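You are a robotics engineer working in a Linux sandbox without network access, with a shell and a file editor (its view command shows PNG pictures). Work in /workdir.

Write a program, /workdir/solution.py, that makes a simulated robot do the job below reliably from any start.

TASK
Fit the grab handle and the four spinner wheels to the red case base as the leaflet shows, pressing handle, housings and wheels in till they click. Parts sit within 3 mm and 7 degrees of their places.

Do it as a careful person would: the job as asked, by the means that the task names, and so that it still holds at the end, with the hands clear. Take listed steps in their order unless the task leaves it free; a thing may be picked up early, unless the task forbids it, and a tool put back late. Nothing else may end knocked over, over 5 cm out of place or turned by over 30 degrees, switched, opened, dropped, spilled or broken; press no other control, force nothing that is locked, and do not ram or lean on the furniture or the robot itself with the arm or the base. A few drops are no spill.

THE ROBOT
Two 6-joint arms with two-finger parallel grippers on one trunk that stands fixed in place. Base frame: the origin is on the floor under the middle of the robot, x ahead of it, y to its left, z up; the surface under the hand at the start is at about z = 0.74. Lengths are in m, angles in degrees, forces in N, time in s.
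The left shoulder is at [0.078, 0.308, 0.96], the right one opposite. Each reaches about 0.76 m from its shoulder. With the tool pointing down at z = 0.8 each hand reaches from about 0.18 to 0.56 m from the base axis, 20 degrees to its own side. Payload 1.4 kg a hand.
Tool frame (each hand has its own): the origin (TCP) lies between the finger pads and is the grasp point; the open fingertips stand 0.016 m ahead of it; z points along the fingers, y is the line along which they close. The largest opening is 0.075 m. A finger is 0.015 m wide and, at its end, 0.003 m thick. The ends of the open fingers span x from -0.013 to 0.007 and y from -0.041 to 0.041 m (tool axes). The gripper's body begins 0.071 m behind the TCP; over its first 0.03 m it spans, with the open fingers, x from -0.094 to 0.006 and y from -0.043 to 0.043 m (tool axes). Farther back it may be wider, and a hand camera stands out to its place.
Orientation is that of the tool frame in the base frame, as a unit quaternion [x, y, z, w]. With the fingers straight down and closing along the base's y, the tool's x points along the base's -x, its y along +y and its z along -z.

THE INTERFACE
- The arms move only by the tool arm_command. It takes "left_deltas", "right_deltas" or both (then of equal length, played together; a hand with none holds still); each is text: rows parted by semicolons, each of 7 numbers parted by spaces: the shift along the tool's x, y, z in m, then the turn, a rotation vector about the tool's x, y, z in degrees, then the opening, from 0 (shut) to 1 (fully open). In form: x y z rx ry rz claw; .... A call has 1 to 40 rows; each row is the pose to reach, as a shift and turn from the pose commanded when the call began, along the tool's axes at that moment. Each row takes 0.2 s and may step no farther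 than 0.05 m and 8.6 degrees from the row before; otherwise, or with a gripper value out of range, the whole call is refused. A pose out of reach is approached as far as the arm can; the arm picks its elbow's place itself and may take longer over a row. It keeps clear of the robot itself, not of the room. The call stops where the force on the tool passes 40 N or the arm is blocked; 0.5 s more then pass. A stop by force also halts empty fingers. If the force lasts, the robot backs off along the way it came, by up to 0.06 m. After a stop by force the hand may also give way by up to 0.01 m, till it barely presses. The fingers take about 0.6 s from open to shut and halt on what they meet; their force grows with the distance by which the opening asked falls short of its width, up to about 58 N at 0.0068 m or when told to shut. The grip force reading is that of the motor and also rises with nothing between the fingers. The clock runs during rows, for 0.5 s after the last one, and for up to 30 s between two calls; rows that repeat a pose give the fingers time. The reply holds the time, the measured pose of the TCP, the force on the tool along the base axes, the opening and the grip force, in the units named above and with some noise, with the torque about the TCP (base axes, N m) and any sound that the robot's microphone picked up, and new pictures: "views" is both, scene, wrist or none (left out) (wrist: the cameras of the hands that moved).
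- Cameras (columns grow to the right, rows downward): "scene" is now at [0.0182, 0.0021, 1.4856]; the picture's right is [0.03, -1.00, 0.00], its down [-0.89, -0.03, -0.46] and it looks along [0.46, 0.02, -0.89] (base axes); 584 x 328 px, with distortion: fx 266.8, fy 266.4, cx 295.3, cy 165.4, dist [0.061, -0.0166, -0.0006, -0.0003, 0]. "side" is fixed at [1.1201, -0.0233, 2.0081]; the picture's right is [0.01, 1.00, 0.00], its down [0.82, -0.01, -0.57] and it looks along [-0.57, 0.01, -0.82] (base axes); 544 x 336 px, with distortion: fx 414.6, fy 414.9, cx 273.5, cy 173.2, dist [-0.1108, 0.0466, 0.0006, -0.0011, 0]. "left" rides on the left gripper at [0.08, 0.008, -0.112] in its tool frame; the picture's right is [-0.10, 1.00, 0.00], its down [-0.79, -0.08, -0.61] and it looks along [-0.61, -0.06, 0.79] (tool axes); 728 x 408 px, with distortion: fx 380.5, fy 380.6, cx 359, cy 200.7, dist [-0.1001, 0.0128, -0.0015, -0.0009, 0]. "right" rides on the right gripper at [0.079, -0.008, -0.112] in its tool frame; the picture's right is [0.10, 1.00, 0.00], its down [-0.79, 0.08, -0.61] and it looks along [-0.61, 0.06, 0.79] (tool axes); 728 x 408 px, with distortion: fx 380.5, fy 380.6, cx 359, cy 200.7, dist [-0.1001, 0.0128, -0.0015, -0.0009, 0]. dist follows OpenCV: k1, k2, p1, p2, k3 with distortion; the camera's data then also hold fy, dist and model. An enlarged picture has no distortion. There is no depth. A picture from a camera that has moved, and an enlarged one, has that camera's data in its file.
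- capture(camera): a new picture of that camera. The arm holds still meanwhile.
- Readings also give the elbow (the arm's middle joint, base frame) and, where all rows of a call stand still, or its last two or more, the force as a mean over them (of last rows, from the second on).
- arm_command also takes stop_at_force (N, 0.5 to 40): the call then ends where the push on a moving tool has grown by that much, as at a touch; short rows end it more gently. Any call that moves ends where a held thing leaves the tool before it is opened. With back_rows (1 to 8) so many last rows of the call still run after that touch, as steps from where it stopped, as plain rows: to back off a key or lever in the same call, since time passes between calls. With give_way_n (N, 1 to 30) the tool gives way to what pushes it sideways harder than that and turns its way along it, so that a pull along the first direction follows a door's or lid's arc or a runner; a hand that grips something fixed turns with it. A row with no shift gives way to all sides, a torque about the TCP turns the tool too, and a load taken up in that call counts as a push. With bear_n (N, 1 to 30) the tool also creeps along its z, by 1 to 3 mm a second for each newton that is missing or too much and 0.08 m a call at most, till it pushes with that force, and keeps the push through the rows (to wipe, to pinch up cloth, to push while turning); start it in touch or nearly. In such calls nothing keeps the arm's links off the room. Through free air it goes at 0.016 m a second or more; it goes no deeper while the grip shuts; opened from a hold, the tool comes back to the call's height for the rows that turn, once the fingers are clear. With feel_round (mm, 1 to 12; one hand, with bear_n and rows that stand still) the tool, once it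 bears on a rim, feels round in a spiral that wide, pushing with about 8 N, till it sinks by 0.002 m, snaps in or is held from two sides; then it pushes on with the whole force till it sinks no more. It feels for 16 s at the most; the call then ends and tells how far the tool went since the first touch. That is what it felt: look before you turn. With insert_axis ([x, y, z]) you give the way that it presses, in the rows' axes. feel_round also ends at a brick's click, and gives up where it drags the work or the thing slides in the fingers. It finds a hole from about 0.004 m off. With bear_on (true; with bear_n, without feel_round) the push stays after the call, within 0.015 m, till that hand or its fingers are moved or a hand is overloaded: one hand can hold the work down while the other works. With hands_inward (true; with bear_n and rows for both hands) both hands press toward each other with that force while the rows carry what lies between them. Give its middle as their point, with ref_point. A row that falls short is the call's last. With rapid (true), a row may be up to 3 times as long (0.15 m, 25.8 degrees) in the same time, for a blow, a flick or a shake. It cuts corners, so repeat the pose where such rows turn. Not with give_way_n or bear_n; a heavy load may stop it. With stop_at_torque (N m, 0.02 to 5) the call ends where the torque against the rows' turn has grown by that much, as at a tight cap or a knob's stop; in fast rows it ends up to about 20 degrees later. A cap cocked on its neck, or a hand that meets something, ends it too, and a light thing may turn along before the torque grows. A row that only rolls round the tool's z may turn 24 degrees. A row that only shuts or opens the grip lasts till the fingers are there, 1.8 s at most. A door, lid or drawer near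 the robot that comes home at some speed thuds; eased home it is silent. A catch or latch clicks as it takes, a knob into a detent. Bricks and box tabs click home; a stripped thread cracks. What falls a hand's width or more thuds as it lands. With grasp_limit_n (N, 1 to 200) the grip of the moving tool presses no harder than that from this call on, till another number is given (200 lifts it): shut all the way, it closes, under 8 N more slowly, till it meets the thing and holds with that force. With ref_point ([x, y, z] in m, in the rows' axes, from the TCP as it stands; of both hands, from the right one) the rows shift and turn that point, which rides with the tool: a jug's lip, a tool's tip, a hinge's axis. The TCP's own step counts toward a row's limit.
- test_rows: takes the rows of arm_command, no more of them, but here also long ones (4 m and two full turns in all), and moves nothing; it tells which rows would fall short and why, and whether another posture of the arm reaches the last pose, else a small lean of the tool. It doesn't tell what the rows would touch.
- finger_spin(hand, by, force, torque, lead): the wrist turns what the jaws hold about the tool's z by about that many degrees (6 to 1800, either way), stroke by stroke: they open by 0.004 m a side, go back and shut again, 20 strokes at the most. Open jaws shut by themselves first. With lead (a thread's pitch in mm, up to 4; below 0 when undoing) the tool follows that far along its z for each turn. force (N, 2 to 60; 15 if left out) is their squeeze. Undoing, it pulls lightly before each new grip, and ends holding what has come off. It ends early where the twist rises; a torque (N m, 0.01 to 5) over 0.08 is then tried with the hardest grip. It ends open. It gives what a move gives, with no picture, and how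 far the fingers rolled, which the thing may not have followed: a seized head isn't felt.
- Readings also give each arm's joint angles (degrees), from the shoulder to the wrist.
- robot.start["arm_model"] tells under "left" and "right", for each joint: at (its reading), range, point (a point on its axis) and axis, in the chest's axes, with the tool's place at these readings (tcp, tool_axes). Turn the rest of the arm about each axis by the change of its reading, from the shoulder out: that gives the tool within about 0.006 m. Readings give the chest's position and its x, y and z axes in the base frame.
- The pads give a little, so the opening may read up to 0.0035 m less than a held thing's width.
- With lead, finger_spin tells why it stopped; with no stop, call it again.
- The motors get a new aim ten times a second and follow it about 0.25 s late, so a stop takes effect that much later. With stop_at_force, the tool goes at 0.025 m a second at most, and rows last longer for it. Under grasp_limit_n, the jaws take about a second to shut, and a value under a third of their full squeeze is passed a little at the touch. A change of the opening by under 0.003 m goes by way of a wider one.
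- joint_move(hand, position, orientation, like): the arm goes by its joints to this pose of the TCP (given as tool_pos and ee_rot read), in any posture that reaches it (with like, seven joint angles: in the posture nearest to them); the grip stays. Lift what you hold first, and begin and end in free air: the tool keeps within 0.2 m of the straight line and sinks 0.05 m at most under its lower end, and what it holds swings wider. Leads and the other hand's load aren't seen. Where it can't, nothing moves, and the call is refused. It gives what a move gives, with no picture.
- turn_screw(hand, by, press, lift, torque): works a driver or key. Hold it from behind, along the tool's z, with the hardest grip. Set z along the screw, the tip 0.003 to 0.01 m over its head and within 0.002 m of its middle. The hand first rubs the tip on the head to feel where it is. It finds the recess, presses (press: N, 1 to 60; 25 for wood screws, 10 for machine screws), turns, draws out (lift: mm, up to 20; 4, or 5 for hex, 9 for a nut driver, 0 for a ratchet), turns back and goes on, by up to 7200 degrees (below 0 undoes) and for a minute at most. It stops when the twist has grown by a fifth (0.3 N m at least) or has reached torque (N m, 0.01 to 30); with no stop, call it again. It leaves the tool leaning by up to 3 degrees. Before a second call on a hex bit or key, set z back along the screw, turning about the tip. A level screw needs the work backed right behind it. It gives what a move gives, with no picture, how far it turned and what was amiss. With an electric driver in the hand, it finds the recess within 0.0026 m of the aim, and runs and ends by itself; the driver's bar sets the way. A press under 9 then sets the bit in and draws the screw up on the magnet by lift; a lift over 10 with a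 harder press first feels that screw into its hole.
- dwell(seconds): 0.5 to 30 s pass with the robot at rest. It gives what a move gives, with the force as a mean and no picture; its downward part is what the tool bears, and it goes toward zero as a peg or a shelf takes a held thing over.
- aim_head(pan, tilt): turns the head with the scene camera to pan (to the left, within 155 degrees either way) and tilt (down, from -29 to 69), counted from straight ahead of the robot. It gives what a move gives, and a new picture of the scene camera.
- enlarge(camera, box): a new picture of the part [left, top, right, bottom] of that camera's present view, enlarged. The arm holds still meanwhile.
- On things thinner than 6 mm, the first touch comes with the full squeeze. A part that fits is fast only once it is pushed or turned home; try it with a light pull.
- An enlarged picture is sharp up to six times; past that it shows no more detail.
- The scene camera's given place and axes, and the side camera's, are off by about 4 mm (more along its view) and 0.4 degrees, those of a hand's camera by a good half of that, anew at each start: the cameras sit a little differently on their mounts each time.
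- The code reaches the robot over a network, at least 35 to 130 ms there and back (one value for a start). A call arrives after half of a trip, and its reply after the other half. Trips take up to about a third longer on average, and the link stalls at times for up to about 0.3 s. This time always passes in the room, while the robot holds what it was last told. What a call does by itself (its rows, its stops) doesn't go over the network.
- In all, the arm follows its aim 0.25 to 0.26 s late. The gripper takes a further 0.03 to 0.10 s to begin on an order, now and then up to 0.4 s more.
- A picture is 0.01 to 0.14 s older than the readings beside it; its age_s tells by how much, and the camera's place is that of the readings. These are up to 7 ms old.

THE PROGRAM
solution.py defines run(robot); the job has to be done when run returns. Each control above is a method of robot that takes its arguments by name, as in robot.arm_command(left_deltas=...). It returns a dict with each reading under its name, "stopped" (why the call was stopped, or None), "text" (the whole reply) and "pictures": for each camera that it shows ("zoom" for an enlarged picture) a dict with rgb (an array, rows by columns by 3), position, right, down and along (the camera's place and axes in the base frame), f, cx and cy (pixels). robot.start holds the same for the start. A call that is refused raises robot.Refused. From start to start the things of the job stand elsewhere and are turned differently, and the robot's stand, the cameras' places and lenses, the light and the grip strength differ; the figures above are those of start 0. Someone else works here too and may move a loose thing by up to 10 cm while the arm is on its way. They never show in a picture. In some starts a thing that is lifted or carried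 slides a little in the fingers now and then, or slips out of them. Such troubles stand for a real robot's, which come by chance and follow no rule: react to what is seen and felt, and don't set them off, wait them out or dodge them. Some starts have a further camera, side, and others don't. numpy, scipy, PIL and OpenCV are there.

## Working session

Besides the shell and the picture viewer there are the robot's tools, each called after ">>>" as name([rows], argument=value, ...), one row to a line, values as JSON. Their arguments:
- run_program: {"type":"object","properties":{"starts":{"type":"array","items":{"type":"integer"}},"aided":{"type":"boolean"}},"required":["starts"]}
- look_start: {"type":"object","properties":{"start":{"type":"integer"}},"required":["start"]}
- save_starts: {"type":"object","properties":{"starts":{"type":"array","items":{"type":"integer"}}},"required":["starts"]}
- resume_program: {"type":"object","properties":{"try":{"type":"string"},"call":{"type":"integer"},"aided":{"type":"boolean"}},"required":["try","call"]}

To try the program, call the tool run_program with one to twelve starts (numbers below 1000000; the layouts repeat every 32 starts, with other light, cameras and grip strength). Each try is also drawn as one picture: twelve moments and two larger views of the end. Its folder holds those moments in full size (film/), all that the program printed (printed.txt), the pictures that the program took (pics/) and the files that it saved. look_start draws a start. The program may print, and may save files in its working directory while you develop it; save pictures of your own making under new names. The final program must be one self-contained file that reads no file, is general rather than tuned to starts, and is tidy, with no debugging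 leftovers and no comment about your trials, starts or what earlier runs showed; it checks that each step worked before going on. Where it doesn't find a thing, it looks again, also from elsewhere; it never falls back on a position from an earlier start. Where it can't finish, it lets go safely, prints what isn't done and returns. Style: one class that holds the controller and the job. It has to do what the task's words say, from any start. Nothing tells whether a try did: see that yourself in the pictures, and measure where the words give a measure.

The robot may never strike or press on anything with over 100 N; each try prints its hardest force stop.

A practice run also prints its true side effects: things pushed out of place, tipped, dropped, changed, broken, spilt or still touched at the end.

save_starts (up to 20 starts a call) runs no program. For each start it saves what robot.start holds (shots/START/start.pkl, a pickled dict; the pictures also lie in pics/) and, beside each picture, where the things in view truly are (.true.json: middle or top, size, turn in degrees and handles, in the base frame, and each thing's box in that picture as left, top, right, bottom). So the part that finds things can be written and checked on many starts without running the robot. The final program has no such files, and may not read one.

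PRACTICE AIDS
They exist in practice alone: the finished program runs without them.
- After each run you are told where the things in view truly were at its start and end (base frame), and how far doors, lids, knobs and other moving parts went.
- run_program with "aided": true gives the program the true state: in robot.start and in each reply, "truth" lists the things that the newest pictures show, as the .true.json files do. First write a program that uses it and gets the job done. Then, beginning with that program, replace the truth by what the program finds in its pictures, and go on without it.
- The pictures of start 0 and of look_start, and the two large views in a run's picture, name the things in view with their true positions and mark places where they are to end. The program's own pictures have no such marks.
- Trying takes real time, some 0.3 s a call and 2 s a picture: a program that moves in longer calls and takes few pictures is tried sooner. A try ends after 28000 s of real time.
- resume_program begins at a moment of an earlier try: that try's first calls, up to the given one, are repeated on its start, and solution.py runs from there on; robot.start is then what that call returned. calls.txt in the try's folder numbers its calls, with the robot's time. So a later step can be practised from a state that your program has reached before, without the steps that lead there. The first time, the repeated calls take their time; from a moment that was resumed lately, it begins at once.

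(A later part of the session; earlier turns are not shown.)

```bash
cd /workdir; sed -n 420,765p src/g_control.py
```

```text
        require(abs(self.label) > 0.1, 'can\'t tell which side of the base has the label')
        if self.label < 0:
            signs = np.r_[-1, -1, 1, -1, -1, 1, np.ones(self.state.size - 6)]
            self.base_origin = self.base_origin @ pose(rz(np.pi))
            self.state, self.cover = self.state * signs.reshape(-1, 6), self.cover * np.outer(signs, signs)
            self.label = -self.label

    def look_around(self, kind):
        """Searches with the hands' cameras where the head's can't see."""
        for hand, x, y in product(SIDE, (0.25, 0.45, 0.65), (0.05, 0.28, 0.5)):
            outlooks = product((0, -40, 40), (-15, 0, 15), (0.33,))
            view = self.look_from(hand, np.array([x, y * SIDE[hand], TABLE_Z]), outlooks)
            if view:
                self.search_view(view)
                for item in self.things:
                    account_for(view, item.kind, self.place(item))
                self.find(view, [kind])
            if not self.missing(kind):
                break
            if (x, y) == (0.65, 0.5):
                self.park(hand)

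    # ------------------------------------------------------------ planning a move

    def stations(self, item, relay):
        """Where a part can go: free seats, the far ones first; if need be, places to take a new grip at."""
        kind, base = item.kind, self.base()
        taken = [other.seat[:3, 3] for other in self.things if other.kind is kind and other.seat is not None and other is not item]
        seats = [seat for seat in kind.seats if all(norm(seat[:3, 3] - place) > 0.03 for place in taken)]
        far = max((base @ seat)[0, 3] for seat in seats)
        stations = [Record(pose=base @ seat @ pose(rz(yaw)), seat=seat @ pose(rz(yaw)), final=yaw == 0,
                           toll=20 * (far - (base @ seat)[0, 3]) + RELAY_RISK * (yaw != 0))
                    for seat in seats for yaw in ([0] if kind.clicks else AROUND)]
        return stations + (table_stations(kind, free_spots(self.room.field, self.room.table)) if relay else [])

    def ways_in(self, item, hands, skew):
        """The risk of taking up a part, for each hand and grip."""
        grips, T = item.kind.grips, self.place(item)
        poses, widths = askew(T @ grips.poses, grips.widths, skew)
        risks = np.array([stance_risks(self.map_room(leaving=item), hand, poses, grips.widths) for hand in hands])
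        if skew and np.isfinite(risks).any():
            risks = np.maximum(risks, [stance_risks(self.map_room(), hand, poses, widths) for hand in hands])
            risks += 3 + abs(skew) / (12 * DEG) + 2 * grips.risks
        return risks

    def plan_for(self, item, stations, ahead):
        """The best way to take up a part, given the risk to come for each hand and grip."""
        best = Record(risk=np.inf)
        for skew in [0, *SKEWS * (item.seat is None)]:
            way_in = self.ways_in(item, SIDE, skew)
            hand, grip = np.unravel_index(np.argmin(way_in + ahead), ahead.shape)
            if way_in[hand, grip] + ahead[hand, grip] < best.risk:
                best = Record(item=item, hand=list(SIDE)[hand], grip=item.kind.grips.poses[grip], skew=skew, stations=stations,
                              ahead=ahead[hand], way_in=way_in[hand, grip], risk=way_in[hand, grip] + ahead[hand, grip])
            if item.seat is not None or np.isfinite(best.risk) and best.way_in < FAIR_RISK:
                break
        return best

    def plan(self, kind):
        """The least risky way to take up a part of a kind that isn't fitted yet, or None."""
        items = [item for item in self.things if item.kind is kind and not item.done]
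        best = Record(risk=np.inf)
        for relay in (False, True):
            for item in sorted(items, key=lambda item: item.seat is None):
                if best.risk > FAIR_RISK * (1 + relay):
                    self.map_room(leaving=item)
                    stations = self.stations(item, relay)
                    plan = self.plan_for(item, stations, kind.grips.risks + plan_ahead(self.room, kind.grips, stations))
                    best = min(best, plan, key=lambda plan: plan.risk)
        return best if np.isfinite(best.risk) else None

    def plan_rescue(self):
        """A way to fetch a part that the fitted parts would later hem in, or None."""
        for item in self.things:
            if item.kind not in PARTS or item.seat is not None or not near(self.base(), BASE, item.pose):
                continue
            earlier = PARTS[:PARTS.index(item.kind) + 1]
            later = [(other.kind, self.place(other)) for other in self.things if other.kind not in earlier]
            later += [(kind, self.base() @ seat) for kind in earlier for seat in kind.seats]
            grips, room = item.kind.grips, self.room_with(later)
            then = np.min(weigh(room, SIDE, item.pose[None], grips) + grips.risks)
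            if then > FAIR_RISK:
                room = self.room_with(later + [(other.kind, self.place(other)) for other in self.things])
                stations = table_stations(item.kind, free_spots(room.field, room.table))
                for station in stations:
                    station.onward = station.toll - RELAY_RISK
                arrivals = weigh(room, SIDE, np.array([station.pose for station in stations]), grips)
                for station, risks in zip(stations, arrivals):
                    station.onward += np.min(risks + grips.risks)
                ahead = np.min(arrivals + np.array([station.onward for station in stations])[:, None, None], axis=0)
                plan = self.plan_for(item, stations, grips.risks + ahead)
                if np.isfinite(plan.risk) and plan.way_in + 3 < then:
                    return plan

    def choose_station(self, stations):
        """The best station for the part as it sits in the hand, with the symmetry that it goes there in."""
        kind, hand = self.held.item.kind, self.held.hand
        grips = Record(poses=kind.symmetries @ inv(self.held.grip), widths=np.full(len(kind.symmetries), self.held.width))
        risks = weigh(self.room, [hand], np.array([station.pose for station in stations]), grips)[:, 0]
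        risks += np.array([[station.onward] for station in stations])
        station, symmetry = np.unravel_index(risks.argmin(), risks.shape)
        return (stations[station], kind.symmetries[symmetry]) if np.isfinite(risks.min()) else None

    # ------------------------------------------------------------ taking a part up

    def inspect(self, hand, item):
        """Looks at a part from above, and gives its pose. It must lie much as it was thought to."""
        view, T = self.wrist_view(hand), self.place(item)
        if item.seat is not None:
            self.find_base(view)
            T = self.place(item)
        found = self.see_part(view, item, T, level_spread(T, 5 * MM, 4 * MM, 5 * DEG, 6 * DEG))
        if found.support < 0.42:
            self.forget(item)
            require(False, f'the {item.kind.name} isn\'t where it was')
        return found.pose

    def choose_grip(self, plan, T):
        """The best grip close to the planned one, now that the part has been seen from near, and the opening for it."""
        item, grips = plan.item, plan.item.kind.grips
        turned = norm(twist_to(self.place(item) @ plan.grip, T @ grips.poses)[:, 3:], axis=1)
        was, now = apply(item.pose, item.kind.points), apply(T, item.kind.points)
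        item.pose = shifted(T, (*(was - now).mean(axis=0)[:2], was[:, 2].min() - now[:, 2].min()))
        risks = self.ways_in(item, [plan.hand], plan.skew)[0] + plan.ahead + (turned / (20 * DEG)) ** 2
        risks[turned > 50 * DEG] = np.inf
        best = risks.argmin()
        require(np.isfinite(risks[best]), f'no room to grip the {item.kind.name}')
        stance, width = askew(self.place(item) @ grips.poses[best], grips.widths[best], plan.skew)
        widths = np.minimum(width + np.array([8, 4, 0]) * MM, FULL_OPENING - 2 * LEAST_PLAY)
        tight = stance_risks(self.room, plan.hand, np.tile(stance, (3, 1, 1)), widths)
        return grips.poses[best], grips.widths[best], widths[np.argmin(tight + (0, 0.7, 2))] + 2 * LEAST_PLAY

    def pick(self, plan):
        hand, item = plan.hand, plan.item
        self.stance = askew(self.place(item) @ plan.grip, 0, plan.skew)[0]
        self.opening[hand] = FULL_OPENING
        self.travel(hand, raised(backed(self.stance, BACK_OFF), HOVER))
        T = self.inspect(hand, item)
        grip, width, self.opening[hand] = self.choose_grip(plan, T)
        back = backed(askew(T @ grip, 0, plan.skew)[0], BACK_OFF)
        self.glide(hand, raised(back, 0.02), back)
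        found = self.see_part(self.wrist_view(hand), item, T, spread(2 * MM, 2 * DEG))
        require(found.support > 0.35, f'the {item.kind.name} isn\'t where it was')
        goal = askew(found.pose @ grip, 0, plan.skew)[0]
        self.glide(hand, backed(goal, 0.018), goal, pace=0.007)
        require(self.trim(hand, goal, np.zeros(3), spread(1.5 * MM, 2 * DEG), 2) < 4, f'can\'t get at the {item.kind.name}')
        tool = self.tool(hand)
        self.set_opening(hand, 0)
        reading = self.reading[hand + '_width']
        require(reading > 4 * MM if plan.skew else -6 * MM < reading - width < 2.5 * MM, f'missed the {item.kind.name}')
        self.forget(item)
        self.held = Record(item=item, hand=hand, grip=inv(grip) if plan.skew else inv(tool) @ found.pose,
                           width=max(width, reading), support=0.55, origin=tool)
        self.glide(hand, raised(tool, 0.025), pace=0.008)
        self.glide(hand, raised(tool, HOVER))
        self.see_held(self.wrist_view(hand))

    # ------------------------------------------------------------ setting it down and fitting it

    def let_go(self, **whereabouts):
        hand, item = self.held.hand, self.held.item
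        self.ease(hand)
        vars(item).update(pose=self.tool(hand) @ self.held.grip, quality=0.0, **whereabouts)
        self.things.append(item)
        width, self.held = self.held.width, None
        self.set_opening(hand, width + 2 * LEAST_PLAY + 1 * MM)
        self.withdraw(hand)

    def withdraw(self, hand):
        back = backed(self.tool(hand), BACK_OFF)
        self.glide(hand, back, raised(back, HOVER / 2), pace=0.01)

    def put_down(self, T):
        """Sets the held part on the table, or lets it go just above where the fingers would touch first."""
        hand = self.held.hand
        self.travel(hand, raised(T, 0.04) @ inv(self.held.grip))
        if self.held.support:
            self.see_steady(hand)
        goal = T @ inv(self.held.grip)
        height = hand_room(self.room, hand, posture(self.room, hand, goal[None]), np.array([self.held.width]))[1][0]
        self.glide(hand, raised(goal, 0.01), pace=0.01)
        self.glide(hand, raised(goal, -min(height + 1.5 * MM, 3 * MM)), pace=0.003)
        self.let_go(seat=None)

    def off_seat(self, seat):
        """The held part's twist from a seat, in the base's axes."""
        T = inv(self.base()) @ self.tool(self.held.hand) @ self.held.grip
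        return np.r_[T[:3, 3] - seat[:3, 3], rotvec(T[:3, :3] @ seat[:3, :3].T)]

    def enter(self, seat, mouth):
        """Lines the held part up over a mouth and dips it in by the shoulder alone, which keeps the other joints from slipping."""
        hand, tip = self.held.hand, self.held.item.kind.tip
        for attempt in range(4):
            point, goal = apply(self.held.grip, tip), self.base() @ raised(seat, mouth) @ inv(self.held.grip)
            arc = jacobian(hand, self.joints(hand), point)[:, 1]
            dip = np.eye(6)[1] / -arc[2]
            start = self.root(hand) @ tool_pose(hand, joints_for(hand, inv(self.root(hand)) @ goal) - 4 * MM * dip)
            slack = spread(0.35 * self.held.item.kind.catch, 1.2 * DEG) + np.outer(arc, arc) * (2 * MM / arc[2]) ** 2
            if attempt == 0:
                self.glide(hand, start, pace=0.008)
            elif self.trim(hand, start, point, slack, 0) < 1.7:
                break
            self.trim(hand, start, point, slack, 3)
            self.see_work(hand)
        self.follow(hand, (self.links(hand) + (self.off_seat(seat)[2] - mouth + 3 * MM) * dip)[None])

    def push_home(self, seat):
        hand, kind = self.held.hand, self.held.item.kind
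        self.glide(hand, self.base() @ raised(seat, -1 * MM) @ inv(self.held.grip), pace=0.003)
        for force in (5, 10, 16, 23) if kind.clicks else (3, 6, 10):
            depth = -self.off_seat(seat)[2]
            if self.clicked or depth > (4 * MM if kind.clicks else -0.7 * MM):
                break
            self.press(hand, apply(self.held.grip, kind.tip), force)

    def insert(self, seat, final):
        hand, item = self.held.hand, self.held.item
        mouth = item.kind.mouths[0]
        self.clicked = False
        self.travel(hand, self.base() @ raised(seat, mouth + 0.045) @ inv(self.held.grip))
        self.see_work(hand)
        self.glide(hand, self.base() @ raised(seat, mouth + 0.015) @ inv(self.held.grip), pace=0.01)
        self.see_work(hand)
        for mouth in item.kind.mouths:
            self.enter(seat, mouth)
        self.push_home(seat)
        if not self.clicked:
            require(not item.kind.clicks, f'the {item.kind.name} didn\'t click')
            self.see_work(hand)
            require(self.off_seat(seat)[2] < 5 * MM, f'the {item.kind.name} didn\'t go in')
        self.let_go(seat=seat, done=self.clicked)
        self.check(hand, item, final)

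    def check(self, hand, item, final):
        """Measures how a part that was let go sits on the base."""
        view = self.wrist_view(hand)
        self.loosen_base(1 * MM)
        self.find_base(view)
        T = self.place(item)
        found = self.see_part(view, item, T, level_spread(T, 1 * MM, 2 * MM, 1.5 * DEG, 5 * DEG))
        if not item.kind.clicks:
            if found.support < 0.35:
                self.forget(item)
                require(False, f'the {item.kind.name} isn\'t in its place')
            off = twist_to(T, found.pose)
            item.seat = item.seat @ pose(rz(off[5]))
            item.done = final and abs(off[5]) < 4 * DEG and norm(off[:3]) < 2.5 * MM

    def resting_places(self):
        """Stations on the table for the held part, lying as it did when it was taken up."""
        kind, T = self.held.item.kind, self.held.origin @ self.held.grip
        rest = pose(T[:3, :3], (*-(T[:3, :3] @ kind.middle)[:2], -(kind.points @ T[2, :3]).min()))
        return [Record(pose=pose(rz(yaw), spot) @ rest, seat=None, final=False, onward=50)
                for yaw in AROUND for spot in free_spots(self.room.field, self.room.table)]

    def deliver(self, stations):
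        """Takes the held part to the best station; to the table if it can't be made out in the hand."""
        self.map_room()
        choice = self.held.support and self.choose_station(stations) or self.choose_station(self.resting_places())
        require(choice, f'no place to put the {self.held.item.kind.name}')
        station, symmetry = choice
        self.stance = station.pose @ symmetry @ inv(self.held.grip)
        if station.seat is None:
            self.put_down(station.pose @ symmetry)
        else:
            self.insert(station.seat @ symmetry, station.final)

    # ------------------------------------------------------------ the job

    def recover(self):
        """Gets the hands clear after a setback."""
        if self.held and self.reading[self.held.hand + '_width'] < self.held.width / 2:
            self.held = None
        for hand in SIDE:
            if norm(self.joints(hand) - PARKED[hand]) > 12 * DEG:
                self.ease(hand)
                if self.holds(hand):
                    self.glide(hand, raised(self.tool(hand), 0.04), pace=0.008)
                else:
                    self.set_opening(hand, max(self.opening[hand], self.reading[hand + '_width'] + 8 * MM))
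                    self.withdraw(hand)
                self.fix_aim(hand)

    def left_to_fit(self, kind):
        return kind.count - sum(item.kind is kind and item.done for item in self.things)

    def move_one(self, kind):
        """Takes one part a step nearer to its seat."""
        self.survey()
        if self.held:
            item = self.held.item
            self.see_held(self.wrist_view(self.held.hand))
            stations = self.stations(item, True)
            plan_ahead(self.room, item.kind.grips, stations)
            return self.deliver([station for station in stations if station.seat is None or item.kind is kind])
        plan = self.rescues and self.plan_rescue()
        self.rescues = self.rescues - 1 if plan else 0
        plan = plan or self.plan(kind)
        if plan is None and self.missing(kind):
            self.look_around(kind)
            plan = self.plan(kind)
        require(plan, f'no {kind.name} is in sight and within reach')
        self.pick(plan)
        self.deliver(plan.stations)

    def prepare(self):
        for hand in SIDE:
            self.fix_aim(hand)
        self.label = label_vote(self.survey(), self.base_origin)
        for hand in SIDE:
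            self.calibrate(hand)
        self.face_label()

    def run(self):
        setbacks, ready = 0, False
        for _ in range(MOST_MOVES):
            kind = next((kind for kind in PARTS if self.left_to_fit(kind)), None)
            if kind is None or setbacks == MOST_SETBACKS:
                break
            try:
                self.stance = None
                self.move_one(kind) if ready else self.prepare()
                ready = True
            except (RuntimeError, self.robot.Refused) as trouble:
                print('Setback:', trouble)
                setbacks += 1
                if self.stance is not None:
                    self.room.mishaps.append(self.stance)
                with suppress(RuntimeError, self.robot.Refused):
                    self.recover()
        self.finish()

    def finish(self):
        with suppress(RuntimeError, self.robot.Refused):
            if self.held:
                self.held.support = 0
                self.deliver([])
        for hand in SIDE:
            with suppress(RuntimeError, self.robot.Refused):
                self.park(hand)
        undone = [f'{self.left_to_fit(kind)} x {kind.name}' for kind in PARTS if self.left_to_fit(kind)]
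        print('Not fitted: ' + ', '.join(undone) if undone else 'All parts are fitted.')


def run(robot):
    Assembler(robot).run()
```

```bash
cd /workdir; cat src/f_planning.py src/c_things.py
```

```text
# ---------------------------------------------------------------- room for the hand

CELL = 2.5 * MM
MAP_CORNER, MAP_CELLS = np.array([0.1, -0.75]), np.array([330, 600])
MAP_PLACES = np.dstack([MAP_CORNER + CELL * (np.indices(MAP_CELLS).transpose(1, 2, 0) + 0.5), np.full(MAP_CELLS, TABLE_Z)])
LEVELS = np.r_[np.arange(0, 56), np.arange(56, 160, 5)]
BACK_OFF, HOVER = 0.025, 0.05
PARKED = {hand: np.radians([45 * side, -35, 135, 40, 0, 0]) for hand, side in SIDE.items()}


def hand_points(side):
    """Rows of place, radius and the way that the point goes with the opening; for the fingers and for the body."""
    depths, back, front, thick = np.transpose(FINGER)
    rungs = np.r_[16, 12, np.arange(6.6, -50, -7)]
    rim = [(np.interp(z, depths, edge), z) for edge in (back, front) for z in rungs] + [(1.5, 16)]
    fingers = [(x, way * (1 + share * (np.interp(z, depths, thick) + LEAST_PLAY / MM - 1)), z, 0, way)
               for (x, z), share, way in product(rim, (0, 0.5, 1), (1, -1))]
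    across = np.linspace(-94, 8, 7)
    rail = [(x, y, z, 0, 0) for x, y, z in product(across, np.linspace(-43, 43, 6), (-71, -101))
            if z == -71 or abs(y) == 43 or x in (-94, 8)]
    slides = [(x + 3, way * y, -58, 0, way) for x, y, way in product(across, (4, 30), (1, -1))]
    camera = [(x, side * y, z, 0, 0) for x, y, z in product((74, 89, 104), (-6, 22), (-138, -122, -106))]
    round_parts = [(x, 8 * side, -128, 10, 0) for x in (10, 30, 50)] + [(-44, 0, z, 31, 0) for z in (-110, -135)]
    return [np.array(rows) * (MM, MM, MM, MM, 1) for rows in (fingers, rail + slides + camera + round_parts)]


HAND_POINTS = {hand: hand_points(side) for hand, side in SIDE.items()}


def hand_spheres(hand, q, widths, root=np.eye(4)):
    """Where the fingers' points are, where the spheres of hand and forearm are, and their radii."""
    T, places, axes = arm_chain(hand, q)
    T = root @ T
    fingers, body = (apply(T, rows[:, :3]) + (widths / 2 * T[:, :3, 1].T).T[:, None] * rows[:, 4:] for rows in HAND_POINTS[hand])
    arm = np.stack([places[4], places[4] + 0.072 * axes[4], *np.linspace(places[3], places[2], 5)], axis=1)
    return fingers, np.hstack([body, apply(root, arm)]), np.r_[HAND_POINTS[hand][1][:, 3], 0.042, 0.04, [0.048] * 5]


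def cells_of(points):
    return tuple(np.moveaxis(np.clip(((points[..., :2] - MAP_CORNER) / CELL).astype(int), 0, MAP_CELLS - 1), -1, 0))


def arm_mask(view, hand, q):
    """The pixels of a view that an arm may cover."""
    fingers, spheres, radii = hand_spheres(hand, q[None], np.array([FULL_OPENING]))
    T, places, _ = arm_chain(hand, q)
    body = spheres[0, radii < 0.04]
    ahead = apply(inv(T), body)[:, 0] > 0.009
    cube = 0.04 * np.array(list(product((-1, 1), repeat=3)))
    limbs = [np.vstack([a + cube, b + cube]) for a, b in zip(places[1:], places[2:])]
    return widened(filled([pixels_of(view, points) for points in (fingers[0], body[ahead], body[~ahead], *limbs)], view.size), 25)


def table_map(view):
    """Which cells are table, and heights that are safe to assume for what a survey hasn't accounted for."""
    pixels = np.rint(pixels_of(view, MAP_PLACES)).astype(int)
    column, row = np.moveaxis(np.clip(pixels, 0, view.size - 1), -1, 0)
    table = view.table[row, column] & (pixels[..., 0] == column) & (pixels[..., 1] == row)
    strange = opened(~view.shown & ~view.veiled & ~widened(~view.table, 25), 11)
    before_table = np.maximum.accumulate(table[::-1], axis=0)[::-1]
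    heights = np.where(before_table, 0.1 * (table & strange[row, column]), 0.39)
    heights[(MAP_PLACES[..., 0] < 0.155) & (np.abs(MAP_PLACES[..., 1]) < 0.425)] = 0.14
    return table, np.float32(heights)


def relief(heights, things):
    """A map of heights over the table with things (kind and pose) added."""
    heights = heights.copy()
    for kind, T in things:
        points = apply(T, kind.points)
        np.maximum.at(heights, cells_of(points), points[:, 2] - TABLE_Z)
    return cv2.morphologyEx(heights, cv2.MORPH_CLOSE, np.ones((3, 3), np.uint8))


def distance_field(heights):
    """For each level over each cell, the distance to the nearest thing that stands on the table."""
    field = np.empty((len(LEVELS), *MAP_CELLS), np.float32)
    across, up = np.full(MAP_CELLS, 999, np.float32), np.zeros(MAP_CELLS, np.float32)
    for k, (level, step) in enumerate(zip(LEVELS, np.diff(LEVELS, prepend=0))):
        flat = np.minimum(cv2.distanceTransform(np.uint8(heights <= (level + 0.1) * CELL), cv2.DIST_L2, 3), 999)
        up += step
        slant = cv2.magnitude(across, up)
        nearer = flat <= slant
        np.copyto(across, flat, where=nearer)
        np.copyto(up, 0, where=nearer)
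        field[k] = np.minimum(flat, slant) * CELL
    return field


def clearance(field, points):
    level = np.searchsorted(LEVELS, np.maximum(points[..., 2] - TABLE_Z, 0) / CELL, 'right') - 1
    return field[(level, *cells_of(points))]


def posture(room, hand, T):
    return joints_for(hand, inv(room.roots[hand]) @ T)


def hand_room(room, hand, q, widths):
    """The fingers' clearances, their height over the table, and the least clearance of all else."""
    fingers, spheres, radii = hand_spheres(hand, q, widths, room.roots[hand])
    body = np.minimum(clearance(room.field, spheres), spheres[..., 2] - TABLE_Z) - radii
    return clearance(room.field, fingers), fingers[..., 2].min(axis=1) - TABLE_Z, body.min(axis=1)


def stance_risks(room, hand, poses, widths):
    """How risky it is to bring the tool to each pose and away again; infinite where it can't be done."""
    risks = np.full(len(poses), np.inf)
    tilt = np.arccos(np.clip(-poses[:, 2, 2], -1, 1))
    upright = np.flatnonzero((tilt < 80 * DEG) & (poses[:, 1, 3] * SIDE[hand] > -0.27))
    for use in np.array_split(upright, len(upright) // 4000 + 1):
        back = backed(poses[use], BACK_OFF)
        q = posture(room, hand, np.array([poses[use], back, raised(poses[use], 0.035), raised(back, HOVER)]))
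        slack = np.minimum(joint_room(q), 85 * DEG - np.abs(q[..., 4])).min(axis=0)
        elbow = q[:3, :, 2].min(axis=0)
        keep = (slack > 7 * DEG) & (elbow > STRETCHED + 2 * DEG)
        use, slack, elbow, q = use[keep], slack[keep], elbow[keep], q[:, keep]
        fingers, height, body = hand_room(room, hand, q[0], widths[use])
        fingers_back, _, body_back = hand_room(room, hand, q[1], widths[use])
        fingers, body = np.minimum(fingers, fingers_back), np.minimum(body, body_back)
        touching = np.sum(fingers == 0, axis=1)
        risk = (5 * ramp(fingers.min(axis=1), 8 * MM, 0) ** 2 + 1.5 * touching + 8 * ramp(height, 4 * MM, -4 * MM) ** 2
                + 8 * ramp(body, 16 * MM, 0) ** 2 + 3 * ramp(slack, 20 * DEG, 4 * DEG) ** 2
                + 10 * ramp(elbow, 62 * DEG, STRETCHED) ** 2
                + (tilt[use] / (45 * DEG)) ** 2 + 3 * ramp(tilt[use], 55 * DEG, 80 * DEG))
        for mishap in room.mishaps:
            risk += 3 * np.exp(-np.sum(((poses[use] - mishap)[:, :3] / (0.6, 0.6, 0.6, 0.03)) ** 2, axis=(1, 2)))
        risks[use] = np.where((touching < 9) & (height > -4 * MM) & (body > 2 * MM), risk, np.inf)
    return risks


def route(room, hand, start, goal, width, load):
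    """Postures from start to goal: the shortest way by the joints that keeps hand and load (points) well clear."""
    best, least = None, np.inf
    for first, last, detour in product((0, 0.04, 0.09, 0.16), (0, 0.04, 0.09, 0.16), (False, True)):
        stops = posture(room, hand, np.array([start, raised(start, first), raised(goal, last), goal]))
        stops = np.clip(np.insert(stops, 2, PARKED[hand], axis=0) if detour else stops, *JOINT_RANGE.T)
        q = paced(hand, stops[0], stops[np.r_[False, norm(np.diff(stops[:-1], axis=0), axis=1) > 1e-6, True]], 0.04)
        fine = paced(hand, stops[0], q, 0.015)
        fingers, height, body = hand_room(room, hand, fine, np.full(len(fine), width))
        carried = apply(room.roots[hand] @ tool_pose(hand, fine), load)
        carried = np.minimum(clearance(room.field, carried), carried[..., 2] - TABLE_Z)
        gaps = np.min([fingers.min(axis=1), height, body, carried.min(axis=1)], axis=0)
        cost = len(q) + 20 * np.sum(ramp(gaps, 0.035, 0) ** 3)
        if cost < least and gaps.min() >= min(4 * MM, gaps[0], gaps[-1]):
            best, least = q, cost
    return best


def free_spots(field, table, count=12):
    """Places on the table, well apart, with room to set a part down."""
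    x, y, _ = MAP_PLACES.T.swapaxes(1, 2)
    edge = cv2.distanceTransform(np.uint8(table), cv2.DIST_L2, 3) * CELL
    room = np.minimum(field[0], edge) * ((x > 0.23) & (x < 0.6) & (np.abs(y) < 0.48))
    merit = np.where(room > 0.042, np.minimum(room, 0.075) - 0.04 * np.hypot(x - 0.36, y), 0)
    spots = []
    while len(spots) < count and merit.max() > 0:
        spot = MAP_PLACES[np.unravel_index(merit.argmax(), merit.shape)]
        merit[np.hypot(x - spot[0], y - spot[1]) < 0.1] = 0
        spots.append(spot)
    return np.reshape(spots, (-1, 3))


# ---------------------------------------------------------------- choosing grips and stations

RELAY_RISK, FAIR_RISK = 3.0, 6.0
SKEWS = np.radians([20, -20, 35, -35, 50, -50, 62, -62])


def weigh(room, hands, stations, grips):
    """The risk for each pose of a part, each hand and each grip."""
    poses, widths = (stations[:, None] @ grips.poses).reshape(-1, 4, 4), np.tile(grips.widths, len(stations))
    return np.stack([stance_risks(room, hand, poses, widths).reshape(len(stations), -1) for hand in hands], axis=1)


def askew(poses, widths, skew):
    """Tool poses turned about the upright through their pads, and the widths to open for.

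    Fingers that shut from there turn the part on the table, till they hold it as the grip was meant to.
    """
    pads = (poses @ PADS)[..., :3, 3]
    poses = pose(rz(skew), pads) @ pose(p=-pads) @ poses
    wider = (widths + 22 * MM * np.abs(np.sin(skew))) / np.cos(skew)
    return poses, np.minimum(wider, FULL_OPENING - 2 * LEAST_PLAY)


def by_sort(risks, grips):
    return np.minimum.reduceat(risks, np.flatnonzero(np.diff(grips.sorts, prepend=-1)), axis=-1)


def plan_ahead(room, grips, stations):
    """Fills in the risk that is still to come once a part rests at each station.

    Gives, for each hand and grip, the risk to come once the part is held that way.
    """
    risks = by_sort(weigh(room, SIDE, np.array([station.pose for station in stations]), grips), grips)
    final = np.array([station.final for station in stations])
    toll = np.array([station.toll for station in stations])
    onward = np.where(final, toll, np.inf)
    for _ in range(4):
        held = (risks + onward[:, None, None]).min(axis=0)
        onward = toll + np.where(final, 0, (risks + by_sort(grips.risks, grips) + held).min(axis=(1, 2)))
    for station, risk in zip(stations, onward):
        station.onward = risk
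    return held[:, grips.sorts]


def table_stations(kind, spots):
    """Ways to set a part down between two grips."""
    return [Record(pose=shifted(rest, spot), seat=None, final=False, toll=RELAY_RISK + 1.5 * min(k, 2))
            for k, rests in enumerate(kind.rests[:3]) for rest in rests[::2] for spot in spots]
# ---------------------------------------------------------------- the kinds of things

FULL_OPENING = 0.075
LEAST_PLAY = 3 * MM
PADS = pose(p=(0, 0, 0.009))
AROUND = np.radians(np.arange(0, 360, 15))


def thing(name, shape, colours, downs=((0, 0, -1),), yaws=AROUND, top=0):
    """downs are the ways in which it can rest, the likeliest first; top is the height at which parts can lie on it.

    Its rest poses are centred over the origin.
    """
    corners = np.vstack(shape.hulls)
    middle = (corners.min(axis=0) + corners.max(axis=0)) / 2
    rests = []
    for down in downs:
        R = aligning(down, -Z_AXIS)
        rests.append(pose(rz(yaws)) @ pose(R, (*-(R @ middle)[:2], -(corners @ R[2]).min())))
    return Record(name=name, shape=shape, colours=list(colours), count=1, middle=middle, rests=np.array(rests), top=top * MM,
                  points=surface(shape), extent=np.ptp(corners, axis=0), size=2 * norm(corners - middle, axis=1).max())


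def fingers_fit(points, width):
    """Whether the fingers can shut on this width and touch nothing else of a part (points in the tool's axes)."""
    x, y, z = points.T / MM
    depths, *sections = np.transpose(FINGER)
    back, front, thick = (np.interp(z, depths, section) for section in sections)
    proud = np.abs(y) - width / 2 / MM
    within = (z < depths[-1] + 1.5) & (x > back - 1.5) & (x < front + 1.5) & (proud < thick + LEAST_PLAY / MM)
    return z.min() > -54 and not np.any(within & (proud > 0.8))


def grips_of(kind, holds):
    """Tool poses in a part's axes. Those that its symmetries turn into one another share a sort.

    A hold is: the middle between the touched faces, their normal, their distance, how far ahead of the TCP that
    middle may lie, and the risk of holding there.
    """
    def key(T):
        return tuple(np.rint(T[:3].ravel() * 1e3 + 0.123).astype(int))
    grips, points = {}, kind.points[::2]
    for middle, normal, width, depths, risk in holds:
        frame = pose(aligning(Y_AXIS, normal), np.multiply(middle, MM))
        for angle, flip, depth in product(AROUND, (0, np.pi), depths):
            grip = backed(frame @ pose(ry(angle) @ rz(flip)), depth * MM)
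            if key(grip) not in grips and fingers_fit(apply(inv(grip), points), width * MM):
                extra = 0.3 * depths.index(depth)
                grips.update({key(T): (T, width * MM, risk + extra, len(grips)) for T in kind.symmetries @ grip})
    poses, widths, risks, sorts = map(np.array, zip(*grips.values()))
    return Record(poses=poses, widths=widths, risks=risks, sorts=np.unique(sorts, return_inverse=True)[1])


def part(kind, symmetries, holds, seats, mouths, tip, catch, clicks=True):
    """mouths are the heights over its seat at which it enters something, tip is the point that enters, and catch is
    by how much that may miss for the chamfers to lead it in.
    """
    kind.symmetries, kind.seats = pose(np.array(symmetries)), pose(p=np.multiply(seats, MM))
    kind.mouths, kind.tip, kind.catch, kind.clicks = np.multiply(mouths, MM), np.multiply(tip, MM), catch * MM, clicks
    kind.count, kind.grips = len(seats), grips_of(kind, holds)
    return kind


SOCKETS = np.c_[CORNERS * (112, 57), np.full(4, 53)]
AXLE = np.array([0, 12.9, 32])

BASE = thing('case base', base_shape(), [RED], yaws=AROUND / 2, top=44)
LEAFLET = thing('leaflet', leaflet_shape(), [CREAM, STEEL, DARK, RED, ORANGE], yaws=np.radians(np.arange(-50, 51, 5)))
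STANDS = [thing('fork stand', fork_stand_shape(), [CREAM], yaws=AROUND[::2] / 4, top=6),
          thing('wheel stand', wheel_stand_shape(), [CREAM], yaws=AROUND / 2, top=6)]
HANDLE = part(thing('grab handle', handle_shape(), [DARK], [(0, 0, -1), (0, 1, 0), (0, 0, 1)]),
              rz(AROUND[::12]),
              [((0, 0, 21.5), Y_AXIS, 22, (4, 9), 0), ((22, 0, 21.5), Y_AXIS, 22, (4,), 1.5),
               ((45, 0, 19), Y_AXIS, 22, (4,), 3), ((45, 0, 6), X_AXIS, 17.8, (9,), 4)],
              [(0, 0, 53)], [9], (0, 0, -9), 1.9)
HOUSING = part(thing('swivel housing', housing_shape(), [DARK], [(0, 0, -1), (0, 0, 1), (0, 1, 0)]),
               rz(AROUND[::6]),
               [((0, 0, 4), Y_AXIS, 54, (8, 11), 0), ((12, 0, 4), Y_AXIS, 54, (9,), 2), ((-12, 0, 4), Y_AXIS, 54, (9,), 2)],
               SOCKETS, [9], (0, 0, -9), 1.9)
FORK = part(thing('wheel fork', fork_shape(), [STEEL], [(0, 0.925, -0.379), (0.968, 0, 0.252), (-0.968, 0, 0.252),
                                                        (0.955, 0.291, 0.049), (-0.955, 0.291, 0.049), (0, -0.857, 0.515)]),
            [np.eye(3)],
            [((0, 7, 19), X_AXIS, 13, (7, 10), 0), ((0, 12, 27), X_AXIS, 13, (8,), 1),
             *[((0, 11.6, z), Y_AXIS, 24.6, (10, 12), 1) for z in (32.5, 34.5)],
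             *[((0, 0, 2.5), R[0], 29.2, (9, 11.5), 3) for R in rz(AROUND[:12])],
             *[((0, 0, -12), R[0], 10, (10, 12), 2) for R in rz(AROUND[:12])]],
            SOCKETS + (0, 0, 18.9), [18.5], (0, 0, -18.5), 3, clicks=False)
WHEEL = part(thing('twin wheel', wheel_shape(), [DARK, ORANGE], [(0, 0, -1), (1, 0, 0)]),
             [rx(angle) @ rz(flip) for angle in AROUND for flip in (0, np.pi)],
             [((0, 0, 0), X_AXIS, 38.6, (0, 9), 0), ((13.25, 0, 18), X_AXIS, 12.1, (8,), 3), ((13.25, 0, 0), Y_AXIS, 50, (6,), 3)],
             SOCKETS + (0, 0, 18.9) + AXLE, [30, 9.6], (0, 0, 0), 2.7)
PARTS = [HANDLE, HOUSING, FORK, WHEEL]


def covers(item, point, margin=0.0):
    """Whether a point lies over a thing that stands upright."""
    return np.all(np.abs(apply(inv(item.pose), point) - item.kind.middle)[:2] < item.kind.extent[:2] / 2 + margin)


def near(T, kind, other):
    return norm(apply(T, kind.middle) - other[:3, 3]) < kind.size / 2 + 0.07
```

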